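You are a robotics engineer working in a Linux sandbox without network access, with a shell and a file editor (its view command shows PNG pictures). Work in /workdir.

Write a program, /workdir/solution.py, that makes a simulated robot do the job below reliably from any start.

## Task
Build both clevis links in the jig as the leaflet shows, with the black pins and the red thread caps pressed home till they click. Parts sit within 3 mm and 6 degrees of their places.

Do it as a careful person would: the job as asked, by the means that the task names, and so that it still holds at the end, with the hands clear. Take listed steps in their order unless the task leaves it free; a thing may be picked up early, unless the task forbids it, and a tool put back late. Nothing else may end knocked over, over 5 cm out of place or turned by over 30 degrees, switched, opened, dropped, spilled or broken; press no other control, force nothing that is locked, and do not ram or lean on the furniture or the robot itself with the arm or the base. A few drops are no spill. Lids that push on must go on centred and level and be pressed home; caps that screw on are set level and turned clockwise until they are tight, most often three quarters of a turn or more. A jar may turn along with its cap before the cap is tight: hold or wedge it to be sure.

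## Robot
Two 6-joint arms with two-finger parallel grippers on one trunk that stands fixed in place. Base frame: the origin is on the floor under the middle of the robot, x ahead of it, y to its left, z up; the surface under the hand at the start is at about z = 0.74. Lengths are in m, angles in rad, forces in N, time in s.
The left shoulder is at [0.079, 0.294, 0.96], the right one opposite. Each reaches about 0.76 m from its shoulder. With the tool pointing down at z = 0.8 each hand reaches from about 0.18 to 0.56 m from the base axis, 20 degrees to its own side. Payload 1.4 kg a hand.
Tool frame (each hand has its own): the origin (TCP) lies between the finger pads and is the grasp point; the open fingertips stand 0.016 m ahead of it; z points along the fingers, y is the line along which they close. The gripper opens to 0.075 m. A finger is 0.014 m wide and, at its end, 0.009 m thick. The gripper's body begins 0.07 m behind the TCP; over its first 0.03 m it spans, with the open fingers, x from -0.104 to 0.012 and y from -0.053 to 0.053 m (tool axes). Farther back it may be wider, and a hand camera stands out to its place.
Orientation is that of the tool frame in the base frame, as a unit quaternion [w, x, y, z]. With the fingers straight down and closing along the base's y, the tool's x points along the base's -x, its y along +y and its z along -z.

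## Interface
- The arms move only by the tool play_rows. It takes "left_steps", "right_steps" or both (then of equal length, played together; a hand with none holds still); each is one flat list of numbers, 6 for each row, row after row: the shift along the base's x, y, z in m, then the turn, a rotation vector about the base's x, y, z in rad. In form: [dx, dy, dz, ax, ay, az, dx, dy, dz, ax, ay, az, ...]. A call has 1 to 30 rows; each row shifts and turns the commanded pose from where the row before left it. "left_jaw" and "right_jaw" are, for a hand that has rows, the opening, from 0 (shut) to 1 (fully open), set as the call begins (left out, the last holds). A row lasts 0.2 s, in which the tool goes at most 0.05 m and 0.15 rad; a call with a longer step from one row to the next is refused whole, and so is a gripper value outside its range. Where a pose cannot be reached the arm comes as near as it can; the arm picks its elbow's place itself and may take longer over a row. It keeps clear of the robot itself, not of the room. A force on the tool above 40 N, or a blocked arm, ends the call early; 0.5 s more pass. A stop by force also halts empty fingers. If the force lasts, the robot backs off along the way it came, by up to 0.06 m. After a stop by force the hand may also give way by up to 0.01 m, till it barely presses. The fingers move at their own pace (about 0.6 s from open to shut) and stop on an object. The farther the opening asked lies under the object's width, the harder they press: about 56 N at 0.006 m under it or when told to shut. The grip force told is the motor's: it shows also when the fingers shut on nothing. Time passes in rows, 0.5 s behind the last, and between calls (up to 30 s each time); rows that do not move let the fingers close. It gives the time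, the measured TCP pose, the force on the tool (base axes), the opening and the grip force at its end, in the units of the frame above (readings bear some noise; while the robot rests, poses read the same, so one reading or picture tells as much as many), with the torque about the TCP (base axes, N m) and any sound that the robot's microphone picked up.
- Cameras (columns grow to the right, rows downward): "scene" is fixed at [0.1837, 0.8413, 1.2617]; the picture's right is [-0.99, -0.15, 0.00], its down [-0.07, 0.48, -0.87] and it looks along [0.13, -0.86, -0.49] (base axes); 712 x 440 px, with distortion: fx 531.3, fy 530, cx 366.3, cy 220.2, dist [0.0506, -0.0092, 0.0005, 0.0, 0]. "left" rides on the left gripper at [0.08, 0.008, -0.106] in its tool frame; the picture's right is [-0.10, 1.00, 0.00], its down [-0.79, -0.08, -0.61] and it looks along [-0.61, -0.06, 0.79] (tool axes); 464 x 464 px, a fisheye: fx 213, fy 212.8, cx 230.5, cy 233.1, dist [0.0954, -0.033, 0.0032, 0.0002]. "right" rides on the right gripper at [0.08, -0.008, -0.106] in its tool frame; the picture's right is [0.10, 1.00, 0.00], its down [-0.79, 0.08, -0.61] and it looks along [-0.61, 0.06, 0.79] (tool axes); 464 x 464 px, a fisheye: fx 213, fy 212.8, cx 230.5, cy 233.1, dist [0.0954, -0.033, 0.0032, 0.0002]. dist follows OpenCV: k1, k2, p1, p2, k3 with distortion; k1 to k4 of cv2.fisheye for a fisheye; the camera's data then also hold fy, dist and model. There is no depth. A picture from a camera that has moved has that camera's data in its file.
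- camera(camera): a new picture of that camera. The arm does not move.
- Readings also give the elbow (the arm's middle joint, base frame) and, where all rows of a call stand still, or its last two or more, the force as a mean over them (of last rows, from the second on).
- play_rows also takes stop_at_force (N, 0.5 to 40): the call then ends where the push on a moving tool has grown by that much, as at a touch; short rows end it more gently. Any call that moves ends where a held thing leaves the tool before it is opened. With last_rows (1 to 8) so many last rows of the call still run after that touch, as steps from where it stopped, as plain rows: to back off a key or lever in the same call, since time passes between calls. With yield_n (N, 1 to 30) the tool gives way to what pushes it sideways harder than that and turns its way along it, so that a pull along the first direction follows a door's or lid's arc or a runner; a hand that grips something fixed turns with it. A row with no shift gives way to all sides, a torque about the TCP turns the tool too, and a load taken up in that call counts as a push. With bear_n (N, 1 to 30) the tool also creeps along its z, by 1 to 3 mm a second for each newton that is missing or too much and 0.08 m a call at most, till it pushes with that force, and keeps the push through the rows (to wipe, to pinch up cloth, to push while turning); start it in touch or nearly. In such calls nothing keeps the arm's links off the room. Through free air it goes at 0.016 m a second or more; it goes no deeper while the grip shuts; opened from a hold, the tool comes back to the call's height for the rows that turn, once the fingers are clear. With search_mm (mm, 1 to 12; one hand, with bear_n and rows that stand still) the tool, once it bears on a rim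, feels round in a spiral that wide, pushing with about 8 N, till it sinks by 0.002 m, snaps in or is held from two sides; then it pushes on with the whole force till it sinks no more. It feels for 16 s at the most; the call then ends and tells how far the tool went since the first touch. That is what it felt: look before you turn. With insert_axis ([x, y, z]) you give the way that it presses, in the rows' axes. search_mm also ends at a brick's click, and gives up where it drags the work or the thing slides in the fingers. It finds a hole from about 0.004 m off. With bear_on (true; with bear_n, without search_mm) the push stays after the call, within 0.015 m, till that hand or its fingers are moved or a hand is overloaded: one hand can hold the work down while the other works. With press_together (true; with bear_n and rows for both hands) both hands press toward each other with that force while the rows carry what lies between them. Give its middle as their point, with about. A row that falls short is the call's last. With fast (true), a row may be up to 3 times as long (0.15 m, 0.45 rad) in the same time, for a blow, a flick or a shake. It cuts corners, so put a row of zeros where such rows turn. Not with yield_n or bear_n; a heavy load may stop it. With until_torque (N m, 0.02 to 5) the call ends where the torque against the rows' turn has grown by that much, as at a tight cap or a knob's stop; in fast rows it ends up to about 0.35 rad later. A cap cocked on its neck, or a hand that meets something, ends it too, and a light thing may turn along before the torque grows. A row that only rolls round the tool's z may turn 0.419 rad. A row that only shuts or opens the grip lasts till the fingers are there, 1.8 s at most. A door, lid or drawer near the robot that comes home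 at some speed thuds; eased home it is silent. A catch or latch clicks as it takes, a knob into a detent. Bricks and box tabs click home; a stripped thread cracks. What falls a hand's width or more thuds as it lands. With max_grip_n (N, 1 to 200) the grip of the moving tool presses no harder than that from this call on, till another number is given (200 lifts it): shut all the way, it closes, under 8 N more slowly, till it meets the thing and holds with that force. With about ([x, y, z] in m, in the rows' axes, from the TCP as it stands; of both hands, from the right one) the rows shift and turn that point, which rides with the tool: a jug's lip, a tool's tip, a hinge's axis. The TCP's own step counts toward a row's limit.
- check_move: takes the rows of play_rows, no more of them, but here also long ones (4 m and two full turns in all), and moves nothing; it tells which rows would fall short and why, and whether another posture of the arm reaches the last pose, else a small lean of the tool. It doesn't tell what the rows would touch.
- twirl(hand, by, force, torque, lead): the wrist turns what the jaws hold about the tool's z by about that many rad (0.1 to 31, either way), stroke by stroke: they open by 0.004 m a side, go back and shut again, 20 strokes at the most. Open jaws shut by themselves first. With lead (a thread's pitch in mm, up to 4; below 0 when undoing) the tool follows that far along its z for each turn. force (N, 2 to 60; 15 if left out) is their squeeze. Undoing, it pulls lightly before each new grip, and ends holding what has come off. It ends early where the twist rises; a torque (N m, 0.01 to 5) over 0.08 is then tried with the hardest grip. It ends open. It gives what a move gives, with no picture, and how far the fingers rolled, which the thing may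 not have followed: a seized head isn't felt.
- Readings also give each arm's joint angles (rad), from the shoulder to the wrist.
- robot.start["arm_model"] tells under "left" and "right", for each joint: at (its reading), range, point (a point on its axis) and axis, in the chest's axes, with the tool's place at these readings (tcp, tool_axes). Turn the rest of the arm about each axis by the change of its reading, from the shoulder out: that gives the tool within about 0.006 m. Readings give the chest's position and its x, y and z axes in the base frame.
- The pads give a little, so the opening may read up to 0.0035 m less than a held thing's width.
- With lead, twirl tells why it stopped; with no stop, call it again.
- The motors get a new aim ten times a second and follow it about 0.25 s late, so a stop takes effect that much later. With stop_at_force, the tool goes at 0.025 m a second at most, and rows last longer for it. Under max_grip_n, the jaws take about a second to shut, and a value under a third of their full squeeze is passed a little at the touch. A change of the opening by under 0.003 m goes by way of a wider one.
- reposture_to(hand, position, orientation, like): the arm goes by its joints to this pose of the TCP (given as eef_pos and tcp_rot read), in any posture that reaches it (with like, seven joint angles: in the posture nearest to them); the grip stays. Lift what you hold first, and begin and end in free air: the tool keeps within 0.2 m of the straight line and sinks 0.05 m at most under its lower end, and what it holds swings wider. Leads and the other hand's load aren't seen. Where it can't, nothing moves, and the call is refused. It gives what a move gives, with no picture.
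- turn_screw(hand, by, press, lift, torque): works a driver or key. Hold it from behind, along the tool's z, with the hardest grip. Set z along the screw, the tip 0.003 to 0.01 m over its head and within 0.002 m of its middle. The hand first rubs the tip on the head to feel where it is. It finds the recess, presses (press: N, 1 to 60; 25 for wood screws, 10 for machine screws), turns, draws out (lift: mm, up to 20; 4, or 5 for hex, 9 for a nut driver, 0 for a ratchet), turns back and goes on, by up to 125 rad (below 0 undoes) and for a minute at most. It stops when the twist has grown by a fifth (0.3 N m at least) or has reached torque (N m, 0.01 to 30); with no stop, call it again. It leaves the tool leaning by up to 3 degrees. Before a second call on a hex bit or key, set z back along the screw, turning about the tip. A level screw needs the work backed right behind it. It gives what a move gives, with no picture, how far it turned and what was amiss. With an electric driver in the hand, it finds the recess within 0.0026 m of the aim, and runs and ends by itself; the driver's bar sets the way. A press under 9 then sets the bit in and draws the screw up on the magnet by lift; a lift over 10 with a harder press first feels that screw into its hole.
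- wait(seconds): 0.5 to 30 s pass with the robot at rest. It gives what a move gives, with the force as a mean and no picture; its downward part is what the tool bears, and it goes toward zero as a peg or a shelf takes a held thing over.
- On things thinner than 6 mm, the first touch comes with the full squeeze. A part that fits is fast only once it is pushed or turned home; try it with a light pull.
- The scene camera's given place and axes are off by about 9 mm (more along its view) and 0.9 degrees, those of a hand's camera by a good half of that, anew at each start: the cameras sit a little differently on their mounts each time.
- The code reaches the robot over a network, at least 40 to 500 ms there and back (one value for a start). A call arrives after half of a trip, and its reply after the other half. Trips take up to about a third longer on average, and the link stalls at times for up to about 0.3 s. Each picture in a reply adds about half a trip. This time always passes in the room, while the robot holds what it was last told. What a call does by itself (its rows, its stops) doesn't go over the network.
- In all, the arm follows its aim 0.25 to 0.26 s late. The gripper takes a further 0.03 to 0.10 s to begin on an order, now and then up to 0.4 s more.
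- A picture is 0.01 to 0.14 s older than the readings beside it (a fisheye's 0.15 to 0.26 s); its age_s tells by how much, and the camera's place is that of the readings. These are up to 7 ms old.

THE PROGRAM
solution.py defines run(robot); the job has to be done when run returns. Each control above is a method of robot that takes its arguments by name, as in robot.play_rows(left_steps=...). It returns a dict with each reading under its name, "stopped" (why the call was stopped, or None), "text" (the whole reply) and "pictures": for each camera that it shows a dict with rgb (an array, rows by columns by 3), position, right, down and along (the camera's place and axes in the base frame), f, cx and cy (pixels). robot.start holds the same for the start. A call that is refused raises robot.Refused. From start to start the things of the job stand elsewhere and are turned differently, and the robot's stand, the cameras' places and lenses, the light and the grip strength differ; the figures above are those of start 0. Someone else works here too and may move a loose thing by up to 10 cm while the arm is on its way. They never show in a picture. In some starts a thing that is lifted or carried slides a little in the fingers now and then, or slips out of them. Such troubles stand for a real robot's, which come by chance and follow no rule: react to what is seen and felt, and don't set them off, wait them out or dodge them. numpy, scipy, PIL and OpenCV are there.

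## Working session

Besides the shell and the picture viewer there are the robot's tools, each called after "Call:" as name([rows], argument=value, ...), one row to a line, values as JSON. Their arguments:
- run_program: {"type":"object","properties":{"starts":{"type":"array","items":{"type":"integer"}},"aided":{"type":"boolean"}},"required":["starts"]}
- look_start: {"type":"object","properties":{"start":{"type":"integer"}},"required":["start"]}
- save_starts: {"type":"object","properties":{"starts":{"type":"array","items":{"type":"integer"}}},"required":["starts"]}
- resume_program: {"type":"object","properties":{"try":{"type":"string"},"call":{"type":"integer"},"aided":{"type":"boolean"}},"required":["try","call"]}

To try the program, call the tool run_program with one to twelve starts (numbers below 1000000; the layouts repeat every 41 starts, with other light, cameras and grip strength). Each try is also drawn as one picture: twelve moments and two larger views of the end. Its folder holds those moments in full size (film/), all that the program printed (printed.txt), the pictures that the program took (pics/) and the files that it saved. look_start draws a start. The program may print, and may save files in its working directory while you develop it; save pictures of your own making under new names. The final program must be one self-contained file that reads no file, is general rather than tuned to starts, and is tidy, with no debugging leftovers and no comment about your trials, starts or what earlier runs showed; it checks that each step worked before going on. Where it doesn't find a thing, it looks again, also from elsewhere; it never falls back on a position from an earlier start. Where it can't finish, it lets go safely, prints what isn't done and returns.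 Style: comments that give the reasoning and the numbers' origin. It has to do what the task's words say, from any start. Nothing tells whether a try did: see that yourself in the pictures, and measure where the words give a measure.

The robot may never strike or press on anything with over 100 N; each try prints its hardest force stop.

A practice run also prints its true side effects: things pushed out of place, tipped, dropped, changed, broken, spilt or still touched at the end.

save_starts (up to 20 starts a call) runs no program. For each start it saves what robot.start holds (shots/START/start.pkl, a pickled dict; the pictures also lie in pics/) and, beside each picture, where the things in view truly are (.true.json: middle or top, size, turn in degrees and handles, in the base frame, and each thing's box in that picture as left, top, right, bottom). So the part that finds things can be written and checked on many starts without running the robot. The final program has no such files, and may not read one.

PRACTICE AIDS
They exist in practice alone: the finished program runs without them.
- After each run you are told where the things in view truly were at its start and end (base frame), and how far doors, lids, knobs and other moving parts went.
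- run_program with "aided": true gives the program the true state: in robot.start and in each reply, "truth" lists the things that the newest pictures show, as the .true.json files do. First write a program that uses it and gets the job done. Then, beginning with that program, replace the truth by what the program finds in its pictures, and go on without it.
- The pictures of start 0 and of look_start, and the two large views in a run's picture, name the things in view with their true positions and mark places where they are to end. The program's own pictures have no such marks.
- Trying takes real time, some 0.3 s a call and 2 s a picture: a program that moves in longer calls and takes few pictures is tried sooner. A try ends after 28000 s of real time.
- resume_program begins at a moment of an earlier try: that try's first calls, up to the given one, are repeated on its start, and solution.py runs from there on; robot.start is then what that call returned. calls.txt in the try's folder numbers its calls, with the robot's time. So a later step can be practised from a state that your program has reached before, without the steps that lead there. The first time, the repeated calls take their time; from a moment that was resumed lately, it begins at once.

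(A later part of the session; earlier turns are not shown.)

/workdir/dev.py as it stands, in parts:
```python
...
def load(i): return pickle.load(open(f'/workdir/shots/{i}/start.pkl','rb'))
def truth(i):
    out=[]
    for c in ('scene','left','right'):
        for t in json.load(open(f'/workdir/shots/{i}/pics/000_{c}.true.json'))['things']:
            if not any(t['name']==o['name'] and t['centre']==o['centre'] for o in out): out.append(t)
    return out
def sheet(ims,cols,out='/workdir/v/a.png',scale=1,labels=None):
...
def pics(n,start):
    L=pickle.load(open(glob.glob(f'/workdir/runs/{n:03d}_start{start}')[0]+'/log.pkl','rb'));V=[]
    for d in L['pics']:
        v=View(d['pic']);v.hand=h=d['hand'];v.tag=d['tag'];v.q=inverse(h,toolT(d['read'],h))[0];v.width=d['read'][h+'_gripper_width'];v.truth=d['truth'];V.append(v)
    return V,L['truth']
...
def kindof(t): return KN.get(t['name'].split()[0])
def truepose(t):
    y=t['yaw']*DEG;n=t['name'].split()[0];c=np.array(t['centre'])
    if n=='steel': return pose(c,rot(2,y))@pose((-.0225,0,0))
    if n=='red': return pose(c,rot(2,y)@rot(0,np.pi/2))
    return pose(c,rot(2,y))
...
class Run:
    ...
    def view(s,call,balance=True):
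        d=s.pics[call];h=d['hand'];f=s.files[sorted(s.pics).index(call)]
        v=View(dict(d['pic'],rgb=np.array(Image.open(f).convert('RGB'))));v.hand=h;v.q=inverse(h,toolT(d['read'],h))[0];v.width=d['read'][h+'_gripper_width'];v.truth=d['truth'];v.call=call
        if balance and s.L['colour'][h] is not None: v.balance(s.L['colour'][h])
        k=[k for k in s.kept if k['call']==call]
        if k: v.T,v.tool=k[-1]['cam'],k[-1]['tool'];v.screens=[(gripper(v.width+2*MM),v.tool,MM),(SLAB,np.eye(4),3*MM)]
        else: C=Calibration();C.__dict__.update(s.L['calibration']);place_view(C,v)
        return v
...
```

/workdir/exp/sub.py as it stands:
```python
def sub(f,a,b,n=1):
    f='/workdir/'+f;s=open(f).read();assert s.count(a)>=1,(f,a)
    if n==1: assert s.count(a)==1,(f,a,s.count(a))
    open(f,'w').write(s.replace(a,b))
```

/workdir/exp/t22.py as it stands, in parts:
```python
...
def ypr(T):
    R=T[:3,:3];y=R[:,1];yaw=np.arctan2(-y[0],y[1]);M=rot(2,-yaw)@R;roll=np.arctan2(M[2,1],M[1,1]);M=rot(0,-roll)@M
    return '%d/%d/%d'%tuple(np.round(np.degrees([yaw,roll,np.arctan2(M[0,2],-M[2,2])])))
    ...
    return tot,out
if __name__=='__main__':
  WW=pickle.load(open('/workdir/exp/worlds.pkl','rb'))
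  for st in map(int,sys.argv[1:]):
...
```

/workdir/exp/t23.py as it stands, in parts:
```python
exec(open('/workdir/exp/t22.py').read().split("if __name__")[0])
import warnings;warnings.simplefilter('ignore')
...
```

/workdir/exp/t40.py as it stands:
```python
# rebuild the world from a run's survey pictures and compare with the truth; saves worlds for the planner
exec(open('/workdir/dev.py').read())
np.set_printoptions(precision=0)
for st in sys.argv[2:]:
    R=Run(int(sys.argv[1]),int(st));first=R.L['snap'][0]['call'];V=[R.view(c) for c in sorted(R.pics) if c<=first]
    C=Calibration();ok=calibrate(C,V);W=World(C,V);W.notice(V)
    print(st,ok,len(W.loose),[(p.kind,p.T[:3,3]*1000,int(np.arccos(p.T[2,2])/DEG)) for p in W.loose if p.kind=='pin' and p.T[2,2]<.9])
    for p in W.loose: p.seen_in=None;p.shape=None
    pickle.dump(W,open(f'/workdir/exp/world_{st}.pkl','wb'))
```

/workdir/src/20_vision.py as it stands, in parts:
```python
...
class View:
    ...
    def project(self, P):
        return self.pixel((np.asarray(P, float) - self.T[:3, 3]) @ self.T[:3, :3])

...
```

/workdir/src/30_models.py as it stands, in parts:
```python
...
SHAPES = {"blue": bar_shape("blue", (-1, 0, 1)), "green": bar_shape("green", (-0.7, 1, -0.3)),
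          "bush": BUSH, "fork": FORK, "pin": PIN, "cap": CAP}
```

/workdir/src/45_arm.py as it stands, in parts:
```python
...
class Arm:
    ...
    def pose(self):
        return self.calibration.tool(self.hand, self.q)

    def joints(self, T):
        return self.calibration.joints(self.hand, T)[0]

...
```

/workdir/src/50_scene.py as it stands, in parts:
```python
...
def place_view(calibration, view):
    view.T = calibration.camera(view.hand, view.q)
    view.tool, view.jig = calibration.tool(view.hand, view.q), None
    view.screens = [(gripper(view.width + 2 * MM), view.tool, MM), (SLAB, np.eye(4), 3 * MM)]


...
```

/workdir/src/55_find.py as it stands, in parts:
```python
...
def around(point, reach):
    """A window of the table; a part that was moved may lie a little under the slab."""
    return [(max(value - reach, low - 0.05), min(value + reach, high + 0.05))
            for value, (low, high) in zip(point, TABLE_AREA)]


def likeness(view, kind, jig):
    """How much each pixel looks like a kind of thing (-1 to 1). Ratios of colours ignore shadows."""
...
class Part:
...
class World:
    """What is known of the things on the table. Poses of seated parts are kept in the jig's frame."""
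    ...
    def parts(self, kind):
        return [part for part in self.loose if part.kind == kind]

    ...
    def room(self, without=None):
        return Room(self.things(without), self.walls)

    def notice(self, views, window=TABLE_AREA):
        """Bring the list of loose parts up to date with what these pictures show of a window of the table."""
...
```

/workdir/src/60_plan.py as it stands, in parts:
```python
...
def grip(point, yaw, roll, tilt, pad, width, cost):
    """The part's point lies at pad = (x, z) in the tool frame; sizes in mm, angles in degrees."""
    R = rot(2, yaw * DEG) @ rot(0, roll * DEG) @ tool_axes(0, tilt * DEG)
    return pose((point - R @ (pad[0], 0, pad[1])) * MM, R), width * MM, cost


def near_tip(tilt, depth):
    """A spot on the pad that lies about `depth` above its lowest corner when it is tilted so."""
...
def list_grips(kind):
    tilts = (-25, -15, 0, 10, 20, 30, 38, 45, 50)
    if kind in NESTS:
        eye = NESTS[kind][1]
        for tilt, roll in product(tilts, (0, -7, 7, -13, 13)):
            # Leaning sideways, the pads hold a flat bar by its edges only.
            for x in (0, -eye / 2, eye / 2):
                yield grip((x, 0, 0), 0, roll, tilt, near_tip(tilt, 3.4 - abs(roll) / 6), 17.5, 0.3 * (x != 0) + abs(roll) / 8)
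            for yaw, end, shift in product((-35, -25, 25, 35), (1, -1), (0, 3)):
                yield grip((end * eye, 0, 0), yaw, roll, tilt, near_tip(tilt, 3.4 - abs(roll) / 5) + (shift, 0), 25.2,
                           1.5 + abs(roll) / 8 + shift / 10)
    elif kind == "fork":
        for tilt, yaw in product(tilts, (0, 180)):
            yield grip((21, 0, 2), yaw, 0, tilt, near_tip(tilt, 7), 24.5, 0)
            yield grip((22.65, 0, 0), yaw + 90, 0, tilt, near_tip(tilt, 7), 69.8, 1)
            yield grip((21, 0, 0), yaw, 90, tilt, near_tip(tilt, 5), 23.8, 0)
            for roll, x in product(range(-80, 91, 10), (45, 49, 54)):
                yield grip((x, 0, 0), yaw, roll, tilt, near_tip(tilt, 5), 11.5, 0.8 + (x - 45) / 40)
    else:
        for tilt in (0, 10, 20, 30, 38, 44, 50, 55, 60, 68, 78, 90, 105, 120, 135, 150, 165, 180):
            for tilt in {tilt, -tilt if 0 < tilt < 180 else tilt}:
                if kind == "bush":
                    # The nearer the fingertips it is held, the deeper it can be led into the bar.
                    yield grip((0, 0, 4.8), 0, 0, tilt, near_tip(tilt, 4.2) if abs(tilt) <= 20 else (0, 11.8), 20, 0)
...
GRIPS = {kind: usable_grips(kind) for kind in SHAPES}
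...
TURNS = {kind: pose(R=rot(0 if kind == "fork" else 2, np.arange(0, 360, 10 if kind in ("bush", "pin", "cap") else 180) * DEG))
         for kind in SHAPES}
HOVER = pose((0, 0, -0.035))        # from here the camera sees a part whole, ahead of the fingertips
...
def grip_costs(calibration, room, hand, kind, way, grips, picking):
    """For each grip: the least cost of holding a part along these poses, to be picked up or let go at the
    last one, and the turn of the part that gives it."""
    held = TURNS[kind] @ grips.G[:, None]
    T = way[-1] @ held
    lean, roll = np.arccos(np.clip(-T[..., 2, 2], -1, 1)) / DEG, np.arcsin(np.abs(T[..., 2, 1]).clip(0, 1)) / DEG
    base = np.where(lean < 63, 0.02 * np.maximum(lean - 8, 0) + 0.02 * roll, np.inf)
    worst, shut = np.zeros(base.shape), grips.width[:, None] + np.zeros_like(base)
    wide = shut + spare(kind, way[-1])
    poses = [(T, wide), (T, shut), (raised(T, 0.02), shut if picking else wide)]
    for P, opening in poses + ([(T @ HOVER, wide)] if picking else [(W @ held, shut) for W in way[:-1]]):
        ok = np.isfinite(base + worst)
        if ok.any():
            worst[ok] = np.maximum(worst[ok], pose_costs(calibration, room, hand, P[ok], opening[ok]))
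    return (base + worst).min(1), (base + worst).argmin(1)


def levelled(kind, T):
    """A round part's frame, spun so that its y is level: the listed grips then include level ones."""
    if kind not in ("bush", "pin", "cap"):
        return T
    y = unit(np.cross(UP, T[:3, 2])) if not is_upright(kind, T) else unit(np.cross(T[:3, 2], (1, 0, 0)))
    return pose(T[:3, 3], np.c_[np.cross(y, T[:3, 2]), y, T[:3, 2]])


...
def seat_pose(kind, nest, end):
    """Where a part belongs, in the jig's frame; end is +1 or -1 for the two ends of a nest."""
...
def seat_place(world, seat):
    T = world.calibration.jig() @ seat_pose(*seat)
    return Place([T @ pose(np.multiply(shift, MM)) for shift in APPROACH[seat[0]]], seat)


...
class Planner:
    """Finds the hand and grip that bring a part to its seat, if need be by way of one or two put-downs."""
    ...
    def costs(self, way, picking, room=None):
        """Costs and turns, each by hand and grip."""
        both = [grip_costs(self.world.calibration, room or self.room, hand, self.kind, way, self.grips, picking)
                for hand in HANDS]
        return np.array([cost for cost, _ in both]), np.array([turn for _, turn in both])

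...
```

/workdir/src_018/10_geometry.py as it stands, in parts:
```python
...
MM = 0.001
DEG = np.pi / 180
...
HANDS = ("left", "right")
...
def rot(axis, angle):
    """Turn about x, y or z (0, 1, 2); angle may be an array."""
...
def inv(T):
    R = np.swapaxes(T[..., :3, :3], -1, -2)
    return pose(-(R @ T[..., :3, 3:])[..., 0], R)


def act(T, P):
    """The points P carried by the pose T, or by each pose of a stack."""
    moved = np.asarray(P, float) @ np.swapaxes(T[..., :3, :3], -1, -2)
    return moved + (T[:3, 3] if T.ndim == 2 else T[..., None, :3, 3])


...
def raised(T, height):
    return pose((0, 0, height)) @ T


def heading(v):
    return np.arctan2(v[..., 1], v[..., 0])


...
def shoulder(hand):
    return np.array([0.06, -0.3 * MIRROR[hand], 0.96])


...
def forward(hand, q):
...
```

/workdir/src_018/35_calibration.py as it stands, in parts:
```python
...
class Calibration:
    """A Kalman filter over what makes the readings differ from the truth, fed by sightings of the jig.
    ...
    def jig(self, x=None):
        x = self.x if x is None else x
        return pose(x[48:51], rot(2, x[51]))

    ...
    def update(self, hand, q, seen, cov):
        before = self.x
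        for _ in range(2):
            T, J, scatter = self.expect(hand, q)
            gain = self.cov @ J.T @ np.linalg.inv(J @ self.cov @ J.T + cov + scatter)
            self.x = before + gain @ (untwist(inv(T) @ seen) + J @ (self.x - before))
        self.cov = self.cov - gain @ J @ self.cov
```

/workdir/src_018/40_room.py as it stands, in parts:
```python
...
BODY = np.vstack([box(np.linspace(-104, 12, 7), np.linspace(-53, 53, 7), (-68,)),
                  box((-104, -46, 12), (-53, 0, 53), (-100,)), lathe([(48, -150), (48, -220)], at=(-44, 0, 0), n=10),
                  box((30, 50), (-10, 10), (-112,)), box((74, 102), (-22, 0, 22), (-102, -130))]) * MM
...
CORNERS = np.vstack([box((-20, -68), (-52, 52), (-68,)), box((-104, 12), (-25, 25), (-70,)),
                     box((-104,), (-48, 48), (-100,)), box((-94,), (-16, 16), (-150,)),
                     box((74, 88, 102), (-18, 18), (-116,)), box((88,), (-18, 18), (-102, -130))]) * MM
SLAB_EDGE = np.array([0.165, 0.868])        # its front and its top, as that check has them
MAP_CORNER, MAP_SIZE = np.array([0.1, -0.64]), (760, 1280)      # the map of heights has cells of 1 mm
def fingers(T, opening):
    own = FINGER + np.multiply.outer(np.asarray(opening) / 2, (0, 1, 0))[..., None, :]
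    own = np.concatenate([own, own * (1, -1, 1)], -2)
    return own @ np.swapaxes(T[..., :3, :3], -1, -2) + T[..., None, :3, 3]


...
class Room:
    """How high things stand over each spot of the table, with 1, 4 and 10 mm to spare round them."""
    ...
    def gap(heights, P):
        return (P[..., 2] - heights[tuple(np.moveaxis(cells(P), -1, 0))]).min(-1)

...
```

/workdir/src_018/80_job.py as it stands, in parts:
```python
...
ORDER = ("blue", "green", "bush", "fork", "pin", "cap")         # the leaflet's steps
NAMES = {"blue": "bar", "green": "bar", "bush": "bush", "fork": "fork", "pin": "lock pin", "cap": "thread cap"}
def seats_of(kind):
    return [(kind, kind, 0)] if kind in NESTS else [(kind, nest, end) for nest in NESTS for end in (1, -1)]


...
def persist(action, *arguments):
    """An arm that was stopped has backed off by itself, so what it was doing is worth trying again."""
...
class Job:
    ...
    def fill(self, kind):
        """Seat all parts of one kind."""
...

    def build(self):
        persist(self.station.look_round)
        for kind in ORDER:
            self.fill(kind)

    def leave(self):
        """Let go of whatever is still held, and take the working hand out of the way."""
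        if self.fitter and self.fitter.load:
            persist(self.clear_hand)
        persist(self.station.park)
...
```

```bash
cd /workdir; export OMP_NUM_THREADS=1; cat > /tmp/a.py <<'E'
exec(open('/workdir/exp/t22.py').read().split("if __name__")[0])
WW=pickle.load(open('/workdir/exp/worlds.pkl','rb'))
for st,kind in ((11,'cap'),(14,'fork'),(14,'cap'),(11,'fork')):
    W=WW[st];C=W.calibration;print(st,kind,C.x[48:52]*1000)
    loose=[Part(p.kind,p.T) for p in W.loose];W.seated={}
    keep_=list(W.loose);W.loose=[p for p in loose if ORDER.index(p.kind)>=ORDER.index(kind)]
    for k in ORDER[:ORDER.index(kind)]:
        for s in seats_of(k): W.seated[s]=Part(k,seat_pose(*s))
    P=Planner(W,kind)
    for s in seats_of(kind):
        pl=seat_place(W,s);c,t=P.costs(pl.way,False)
        for h in (0,1):
            j=np.argsort(c[h])[:1];n=np.isfinite(c[h]).sum()
            print('  ',s[1:],HANDS[h][0],n,[(round(c[h,i],1),ypr(pl.way[-1]@TURNS[kind][t[h,i]]@P.grips.G[i]),round(P.grips.width[i]*1e3)) for i in j if n])
    print('  parts',[(p.T[:2,3].round(2).tolist(),[int(np.isfinite(c).sum()) for c in P.costs([levelled(kind,p.T)],True,W.room(p))[0]]) for p in W.parts(kind)])
    W.loose=keep_
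E
python3 /tmp/a.py
```

```text
load 3.050396203994751 {'blue': 494, 'green': 487, 'bush': 48, 'fork': 726, 'pin': 67, 'cap': 414}
11 cap [231.81  51.23 751.25  10.85]
   ('blue', 1) l 179 [(np.float64(0.8), '-89/0/0', 16)]
   ('blue', 1) r 25 [(np.float64(0.9), '91/0/15', 16)]
   ('blue', -1) l 44 [(np.float64(0.8), '-89/0/0', 16)]
   ('blue', -1) r 90 [(np.float64(0.8), '91/0/0', 16)]
   ('green', 1) l 13 [(np.float64(1.8), '-89/-30/0', 16)]
   ('green', 1) r 2 [(np.float64(2.3), '91/20/15', 16)]
   ('green', -1) l 0 []
   ('green', -1) r 0 []
  parts [([0.37, -0.13], [78, 51]), ([0.36, -0.09], [62, 39]), ([0.38, -0.21], [18, 55]), ([0.38, -0.17], [60, 54])]
14 fork [238.85  49.36 751.23   1.73]
   ('blue', 1) l 149 [(np.float64(0.0), '-90/0/0', 12)]
   ('blue', 1) r 75 [(np.float64(0.2), '90/0/20', 12)]
   ('blue', -1) l 129 [(np.float64(0.0), '0/0/0', 70)]
   ('blue', -1) r 113 [(np.float64(0.0), '90/0/0', 24)]
   ('green', 1) l 66 [(np.float64(0.1), '0/0/-15', 70)]
   ('green', 1) r 22 [(np.float64(0.6), '0/0/-15', 70)]
   ('green', -1) l 32 [(np.float64(1.0), '-90/-20/30', 12)]
   ('green', -1) r 31 [(np.float64(0.7), '90/20/10', 12)]
  parts [([0.27, 0.36], [93, 0]), ([0.29, 0.24], [108, 17]), ([0.36, 0.29], [163, 0]), ([0.19, 0.31], [0, 0])]
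14 cap [238.85  49.36 751.23   1.73]
   ('blue', 1) l 175 [(np.float64(0.8), '-90/0/0', 16)]
   ('blue', 1) r 24 [(np.float64(0.9), '90/0/15', 16)]
   ('blue', -1) l 43 [(np.float64(0.8), '-90/0/0', 16)]
   ('blue', -1) r 115 [(np.float64(0.8), '90/0/0', 16)]
   ('green', 1) l 20 [(np.float64(1.4), '-90/-20/0', 16)]
   ('green', 1) r 3 [(np.float64(1.5), '90/20/15', 16)]
   ('green', -1) l 0 []
   ('green', -1) r 2 [(np.float64(1.5), '90/20/12', 16)]
  parts [([0.38, -0.25], [3, 37]), ([0.38, -0.13], [124, 114]), ([0.38, -0.17], [99, 84]), ([0.38, -0.21], [36, 63])]
11 fork [231.81  51.23 751.25  10.85]
   ('blue', 1) l 187 [(np.float64(0.0), '-89/0/0', 24)]
   ('blue', 1) r 69 [(np.float64(0.2), '91/0/20', 12)]
   ('blue', -1) l 125 [(np.float64(0.0), '-89/0/0', 12)]
   ('blue', -1) r 110 [(np.float64(0.0), '91/0/0', 24)]
   ('green', 1) l 49 [(np.float64(0.1), '1/0/-15', 70)]
   ('green', 1) r 21 [(np.float64(0.4), '1/0/-15', 70)]
   ('green', -1) l 39 [(np.float64(0.1), '1/0/-15', 70)]
   ('green', -1) r 47 [(np.float64(0.1), '1/0/-15', 70)]
  parts [([0.32, 0.27], [127, 6]), ([0.47, 0.21], [115, 1]), ([0.25, 0.25], [78, 15]), ([0.2, 0.27], [24, 1])]
```

```bash
cd /workdir; export OMP_NUM_THREADS=1; cat > exp/t42.py <<'E'
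exec(open('/workdir/exp/t22.py').read().split("if __name__")[0])
def margins(C,room,hand,T,op):
    q,slack=C.joints(hand,T);tips,body=fingers(T,op),act(T,BODY)
    Pt=np.concatenate([act(T,CORNERS),fingers(T,op)[...,7::6,:]],-2);Fq=forward(hand,q);Pr=np.concatenate([act(Fq,CORNERS),fingers(Fq,op)[...,7::6,:]],-2)
    slab=[(P[...,::2]-SLAB_EDGE).max(-1).min(-1)/MM for P in (Pt,Pr)]
    foot=[np.maximum(np.linalg.norm(P[...,:2]-shoulder(hand)[:2],axis=-1)-.06,P[...,2]-1.03).min(-1)/MM for P in(Pt,Pr)]
    return np.c_[slack*100,(2.75-q[:,2])*100,slab[0],slab[1],np.minimum(*foot),room.gap(room.tight,tips)/MM*3,room.gap(room.wide,body)/MM],q
def best(C,room,kind,way,picking,hands=HANDS,n=3):
    g=GRIPS[kind];held=(TURNS[kind]@g.G[:,None]);w=np.repeat(g.width,held.shape[1]);held=held.reshape(-1,4,4)
    T=way[-1]@held;ok=-T[:,2,2]>.45;T,held,w=T[ok],held[ok],w[ok]
    for hand in hands:
        Ms=[margins(C,room,hand,P,w+.008) for P in [T,raised(T,.02)]+([T@HOVER] if picking else [W@held for W in way[:-1]])]
        M=np.min([m for m,q in Ms],0);s=M.min(1)
        for i in np.argsort(-s)[:n]: print('  ',hand[0],ypr(T[i]),round(w[i]*1e3),'jl/elbow/slabT/slabR/foot/tips*3/body',M[i].round(0),'at pose',Ms[0][0][i].round(0)[:5],Ms[0][1][i].round(2))
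if __name__=='__main__':
  WW=pickle.load(open('/workdir/exp/worlds.pkl','rb'))
  W=WW[14];W.loose=[Part(p.kind,p.T) for p in W.loose if p.kind in('fork','pin','cap')];p=min(W.parts('fork'),key=lambda p:p.T[0,3]);print(p.T[:3,3],heading(p.T[:3,0])/DEG,[(t['centre'],t['yaw']) for t in truth(14) if kindof(t)=='fork'])
  best(W.calibration,W.room(p),'fork',[p.T],True,['left'],5)
  W=WW[11];W.loose=[]
  for k in ORDER[:5]:
    for s in seats_of(k): W.seated[s]=Part(k,seat_pose(*s))
  best(W.calibration,W.room(),'cap',seat_place(W,('cap','green',-1)).way,False)
E
python3 exp/t42.py
```

```text
load 2.97813081741333 {'blue': 494, 'green': 487, 'bush': 48, 'fork': 726, 'pin': 67, 'cap': 414}
[0.19 0.31 0.75] 120.67522773184808 [([0.183, 0.327, 0.752], 120.0), ([0.296, 0.261, 0.752], 98.0), ([0.366, 0.313, 0.752], 100.0), ([0.296, 0.377, 0.752], 54.0)]
   l -59/1/-24 24 jl/elbow/slabT/slabR/foot/tips*3/body [43. 13. -8. -6. 33. 19. 19.] at pose [43. 13. -8. -6. 33.] [ 0.41  0.41  2.62  0.44  1.86 -0.58]
   l 31/-1/-24 70 jl/elbow/slabT/slabR/foot/tips*3/body [ 63.  32. -10.  -8.  13.  12.  17.] at pose [ 63.  32. -10.  -8.  13.] [-0.37  0.52  2.43  0.6   1.52  0.15]
   l 31/-1/-14 70 jl/elbow/slabT/slabR/foot/tips*3/body [ 47.  17.  -8.  -5. -12.  12.  38.] at pose [ 47.  17.  -8.  -5. -12.] [-0.35  0.34  2.58  0.44  1.54  0.18]
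   l 120/39/37 12 jl/elbow/slabT/slabR/foot/tips*3/body [ 14.  48. -13. -10.  44.  -8.  -3.] at pose [ 17.  48. -13. -10.  44.] [-0.15  0.7   2.27  1.    2.    1.89]
   l 120/39/49 12 jl/elbow/slabT/slabR/foot/tips*3/body [  0.  52. -13. -10.  45.  -9.  -3.] at pose [  4.  53. -13. -10.  45.] [-0.01  0.79  2.22  1.08  2.08  2.02]
   l -89/-30/0 16 jl/elbow/slabT/slabR/foot/tips*3/body [ 32. 152.  11.  14. 247.  10.  34.] at pose [ 42. 152.  11.  14. 247.] [ 1.06  1.01  1.23  1.12  1.1  -0.6 ]
   l -89/-30/0 16 jl/elbow/slabT/slabR/foot/tips*3/body [ 31. 154.  11.  14. 249.  10.  34.] at pose [ 41. 154.  11.  14. 249.] [ 1.06  1.02  1.21  1.12  1.1  -0.59]
   l -89/-30/0 16 jl/elbow/slabT/slabR/foot/tips*3/body [ 34. 150.  11.  14. 244.  10.  34.] at pose [ 43. 150.  11.  14. 244.] [ 1.05  1.    1.25  1.1   1.1  -0.6 ]
   r 91/30/0 16 jl/elbow/slabT/slabR/foot/tips*3/body [ 51.  92.  14.  20. 163.  10.  21.] at pose [ 57. 102.  14.  20. 179.] [ 0.92  0.77  1.73  0.96  1.16 -0.71]
   r 91/30/0 16 jl/elbow/slabT/slabR/foot/tips*3/body [ 52.  90.  14.  20. 161.  10.  21.] at pose [ 58. 101.  14.  20. 177.] [ 0.91  0.76  1.74  0.96  1.16 -0.72]
   r 91/30/0 16 jl/elbow/slabT/slabR/foot/tips*3/body [ 52.  89.  14.  20. 160.  10.  21.] at pose [ 58.  99.  14.  20. 175.] [ 0.91  0.75  1.76  0.95  1.17 -0.73]
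```

```bash
cd /workdir; export OMP_NUM_THREADS=1; cat > /tmp/ed.py <<'E'
exec(open('/workdir/exp/sub.py').read())
sub('src/60_plan.py','''    poses = [(T, wide), (T, shut), (raised''','''    poses = [(T, wide), (T, shut + 0.003), (raised''')
sub('src/60_plan.py','''    tilts = (-25, -15, 0, 10, 20, 30, 38, 45, 50)''','''    tilts = (-45, -35, -25, -15, 0, 10, 20, 30, 38, 45, 50)''')
sub('src/60_plan.py','''            yield grip((21, 0, 2), yaw, 0, tilt, near_tip(tilt, 7), 24.5, 0)
''','''            yield grip((21, 0, 2), yaw, 0, tilt, near_tip(tilt, 7), 24.5, 0)
            yield grip((3, 0, 2), yaw, 0, tilt, near_tip(tilt, 7), 24.5, 1.5)
''')
E
python3 /tmp/ed.py; cat > exp/t43.py <<'E'
# pick feasibility of all listed parts on all layouts (nominal arms, neighbours as obstacles)
exec(open('/workdir/exp/t42.py').read().split("if __name__=='__main__':\n  WW")[0])
C=Calibration()
def part_of(t):
    k=kindof(t);T=truepose(t)
    if k=='pin' and t['tilt']>20: return None
    if k=='cap': T=pose(t['centre'],rot(2,t['yaw']*DEG)@rot(0,np.pi/2))
    return Part(k,T)
for st in map(int,sys.argv[1:]):
    P=[p for p in map(part_of,[t for t in truth(st) if kindof(t)]) if p];out=[]
    for p in P:
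        if p.kind=='cap' or .27<p.T[0,3]<.58: continue
        room=Room([(o.shape,o.T) for o in P if o is not p and ORDER.index(o.kind)>=ORDER.index(p.kind)],np.zeros(MAP_SIZE,np.float32));g=GRIPS[p.kind]
        c=np.array([grip_costs(C,room,h,p.kind,[levelled(p.kind,p.T)],g,True) for h in HANDS]);tot=c[:,0]+g.cost;h,j=np.unravel_index(tot.argmin(),tot.shape)
        if tot.min()>2.2: out.append('%s(%.3f,%.2f) %.1f %s w%.0f'%(p.kind,*p.T[:2,3],tot.min(),ypr(levelled(p.kind,p.T)@TURNS[p.kind][int(c[h,1,j])]@g.G[j]),g.width[j]*1e3))
    if out: print(st,' | '.join(out))
E
python3 exp/t43.py $(seq 0 20) > /tmp/o1.txt & python3 exp/t43.py $(seq 21 40) > /tmp/o2.txt; wait; cat /tmp/o1.txt /tmp/o2.txt
```

```text
load 3.4673919677734375 {'blue': 546, 'green': 540, 'bush': 48, 'fork': 866, 'pin': 67, 'cap': 414}
3 green(0.636,0.07) 2.5 -55/0/45 w25
10 green(0.666,0.04) 2.9 -63/0/50 w25
14 fork(0.194,0.31) 2.6 -60/0/-25 w24
20 green(0.634,0.01) 3.1 -64/7/38 w25
load 3.6639533042907715 {'blue': 546, 'green': 540, 'bush': 48, 'fork': 866, 'pin': 67, 'cap': 414}
```

```bash
cd /workdir; export OMP_NUM_THREADS=1; cat > /tmp/ed.py <<'E'
exec(open('/workdir/exp/sub.py').read())
sub('src/80_job.py','''    def build(self):
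        persist(self.station.look_round)
        for kind in ORDER:
            self.fill(kind)
''','''    def build(self):
        persist(self.station.look_round)
        # What could not be found or reached at first may be had once the table is emptier.
        for kind in ORDER * 2:
            try:
                self.fill(kind)
            except Trouble as trouble:
                print(f"Trouble with a {NAMES[kind]}: {trouble}")
''')
E
python3 /tmp/ed.py; cat > exp/t44.py <<'E'
# parts on the jig: run notice on pictures of the jig with the seated set of that time
exec(open('/workdir/dev.py').read())
np.set_printoptions(precision=0)
def world_at(R,call):
    s=[s for s in R.L['snap'] if s['call']>=call];s=s[0] if s else R.L['snap'][-1]
    C=Calibration();C.__dict__.update(R.L['calibration']);C.x=s['x'].copy();W=World.__new__(World);W.calibration=C;W.loose=[];W.rack=R.L['world']['rack'];W.table=R.L['world']['table'];W.walls=np.zeros(MAP_SIZE,np.float32)
    W.hints={k:[] for k in SHAPES};W.seated={k:Part(k[0],T) for k,T in s['seated'].items()};return W
if __name__=='__main__':
  for st in sys.argv[2:]:
    R=Run(int(sys.argv[1]),int(st));calls=[k['call'] for k in R.kept if k['tag']=='seated'][::3]+[max(R.pics)]
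    for c in calls:
        W=world_at(R,c);v=R.view(c);place_view(W.calibration,v);t0=time.time();J=W.calibration.jig();W.notice([v],around(J[:3,3],.15))
        on=[(p.kind,(inv(J)@p.T)[:3,3]*1000) for p in W.loose if (np.abs((inv(J)@p.T)[:2,3])<(.075,.145)).all()]
        print(st,c,len(W.seated),'%.1fs'%(time.time()-t0),on)
E
(python3 exp/t44.py 17 3 7 12 > /tmp/o1.txt 2>&1; python3 exp/t44.py 18 19 >> /tmp/o1.txt 2>&1)  & (/usr/bin/time -f "%M kB %U s" python3 exp/t40.py 17 12 16 20 8 4 27 > /tmp/o2.txt 2>&1); wait; cat /tmp/o1.txt /tmp/o2.txt
```

```text
3 69 1 7.1s [('fork', array([-33.,  -5.,  19.]))]
3 151 4 12.8s [('fork', array([-69., -34.,  17.]))]
3 271 7 12.3s []
3 366 8 7.9s []
3 436 10 4.0s []
3 451 10 10.6s []
3 550 13 17.7s []
7 55 1 10.9s [('fork', array([-35.,  20.,  17.]))]
7 134 4 7.7s []
7 245 7 2.9s []
7 309 9 7.1s []
7 871 17 3.8s []
12 54 1 10.3s [('fork', array([-36.,  22.,  19.]))]
12 147 4 7.2s []
12 237 7 5.8s []
12 308 9 7.5s []
12 707 17 3.1s [('cap', array([-40., 101.,   8.]))]
19 60 1 24.5s [('pin', array([ 39., -48.,  10.]))]
19 120 3 5.9s []
19 206 6 12.9s []
19 315 9 8.6s [('fork', array([-44.,  43.,  14.]))]
19 787 14 5.9s []
bash: line 243: /usr/bin/time: No such file or directory
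```

```bash
cd /workdir; export OMP_NUM_THREADS=1; cat > /tmp/a.py <<'E'
exec(open('/workdir/exp/t44.py').read().split("if __name__")[0])
R=Run(17,3);print([ (c,[(t['centre'],t['yaw'],t['tilt']) for t in R.pics[c]['truth'] if kindof(t)=='fork' and t['centre'][0]>.42 and .1<t['centre'][1]<.2]) for c in (550,)]);print(open(R.dir+'/log.txt').read().count('search'),[c for c in R.pics if 320<c<372])
ims=[]
for c in (550,69):
    W=world_at(R,c);v=R.view(c);place_view(W.calibration,v);J=W.calibration.jig();uv=v.project(J[:3,3]).astype(int);x,y=max(uv[0]-190,0),max(uv[1]-110,0)
    for im in (v.rgb,likeness(v,'fork',J)*127+128,likeness(v,'pin',J)*127+128): ims.append(im[y:y+220,x:x+380])
sheet([ims[i] for i in (0,3,1,4,2,5)],2,scale=1.25)
E
python3 /tmp/a.py; ./lg 17 3 305 372 | cut -c1-130 | head -30
```

```text
[(550, [([0.442, 0.149, 0.765], 27.0, 97)])]
4 [324, 330, 332, 334, 338, 340, 342, 350, 355, 357, 359, 364, 366, 368, 370]
 305  577 first [-0.17 0.99 -0.11 0.25 -0.1 0.83] True
 311  590 TROUBLE the fingers did not get the fork
 316  597 search fork [0.33 0.32 0.75] left ['fork', 'pin', 'pin', 'pin', 'pin', 'cap', 'cap', 'cap', 'cap', 'fork']
 316  597 MOVE ('fork', 'blue', 1) left cost 1.3 w12 [0.59 0.21 0.75] 89/-10/0 direct
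 318  616 first [ 0.18 1.9 -0.14 0.33 -0.11 0.59] True
 330  636 search fork [0.43 0.2 0.78] left ['pin', 'pin', 'pin', 'pin', 'cap', 'cap', 'cap', 'cap', 'fork', 'fork']
 330  636 MOVE ('fork', 'blue', 1) left cost 0.2 w24 [0.44 0.2 0.75] -53/-1/10 direct
 332  646 first [-0.52 2.34 0.19 -0.56 -0.24 -1.28] True
 338  654 SLID? [-2.65 -0.84 1.37 -0.03 -1.47 0.81] m0.58>0.58 s0.37>0.38
 342  661 line_up [ 0.32 -0.56 -0.2 ] [-0.44 -0.33 0.13]
 343  663 advance [43 0 0] [43.26 -0.59 2.92] []
 344  666 advance [28 0 0] [28.41 -0.26 3.26] []
 345  667 advance [28.41 0. -2. ] [28.91 -0.4 2.69] []
 348  671 PUSH left 0/0/0 28.41
 353  684 press 2 [ 0.21 19.17 2.75 3.55 0.32 0.06] []
 357  687 SEATED m0.69 s0.54 l430 [22.2 -0.46 -0.31 -0.39 0.42 0.02] [0.85 0.88 1.23 1.23]
 357  687 PUSH left 0/0/0 28.41
 362  698 press 2 [ 1.56 19.59 2.3 3.73 0.21 0.17] []
 366  702 SEATED m0.71 s0.53 l433 [22.33 -0.06 -0.12 -0.2 0.4 0.14] [0.9 0.9 1.24 1.24]
 368  704 SEATED m0.64 s0.58 l340 [22.15 -0.04 -0.17 0.32 0.39 0.14] [0.95 0.98 1.22 1.2 ]
 368  704 STUCK ('fork', 'blue', 1) 22.15
 368  704 MOVE ('fork', 'blue', -1) left cost 1.4 w24 [0.31 0.23 0.75] 73/0/29 direct
 370  708 first [ 1.95 0.5 -0.32 0.85 -0.32 0.19] True
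```

View /workdir/v/a.png

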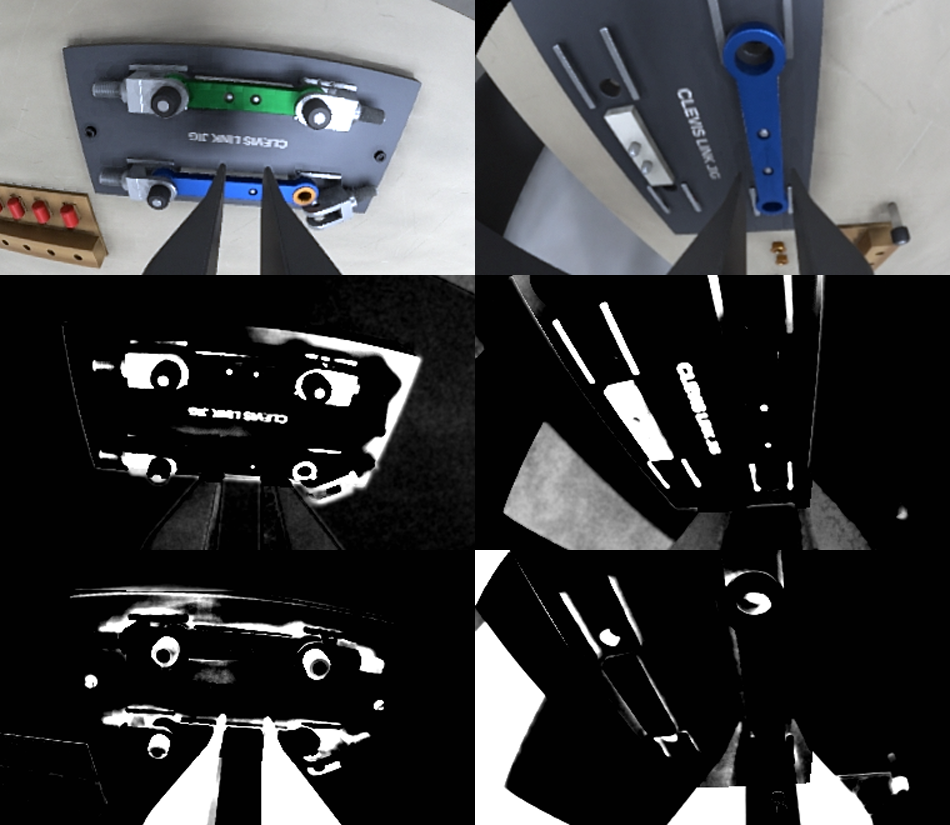

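```bash
cd /workdir; wc -l src/*.py; ls runs | tail -20
```

```text
   154 src/10_geometry.py
   278 src/20_vision.py
   110 src/30_models.py
    88 src/35_calibration.py
    68 src/40_room.py
   182 src/45_arm.py
   122 src/50_scene.py
   299 src/55_find.py
   270 src/60_plan.py
   135 src/65_look.py
   177 src/70_skills.py
   273 src/75_fit.py
   123 src/80_job.py
  2279 total
017_start12
017_start16
017_start20
017_start27
017_start3
017_start4
017_start7
017_start8
018_start0
018_start11
018_start14
018_start16
018_start19
018_start20
018_start27
018_start3
018_start38
018_start4
018_start7
018_start8
```

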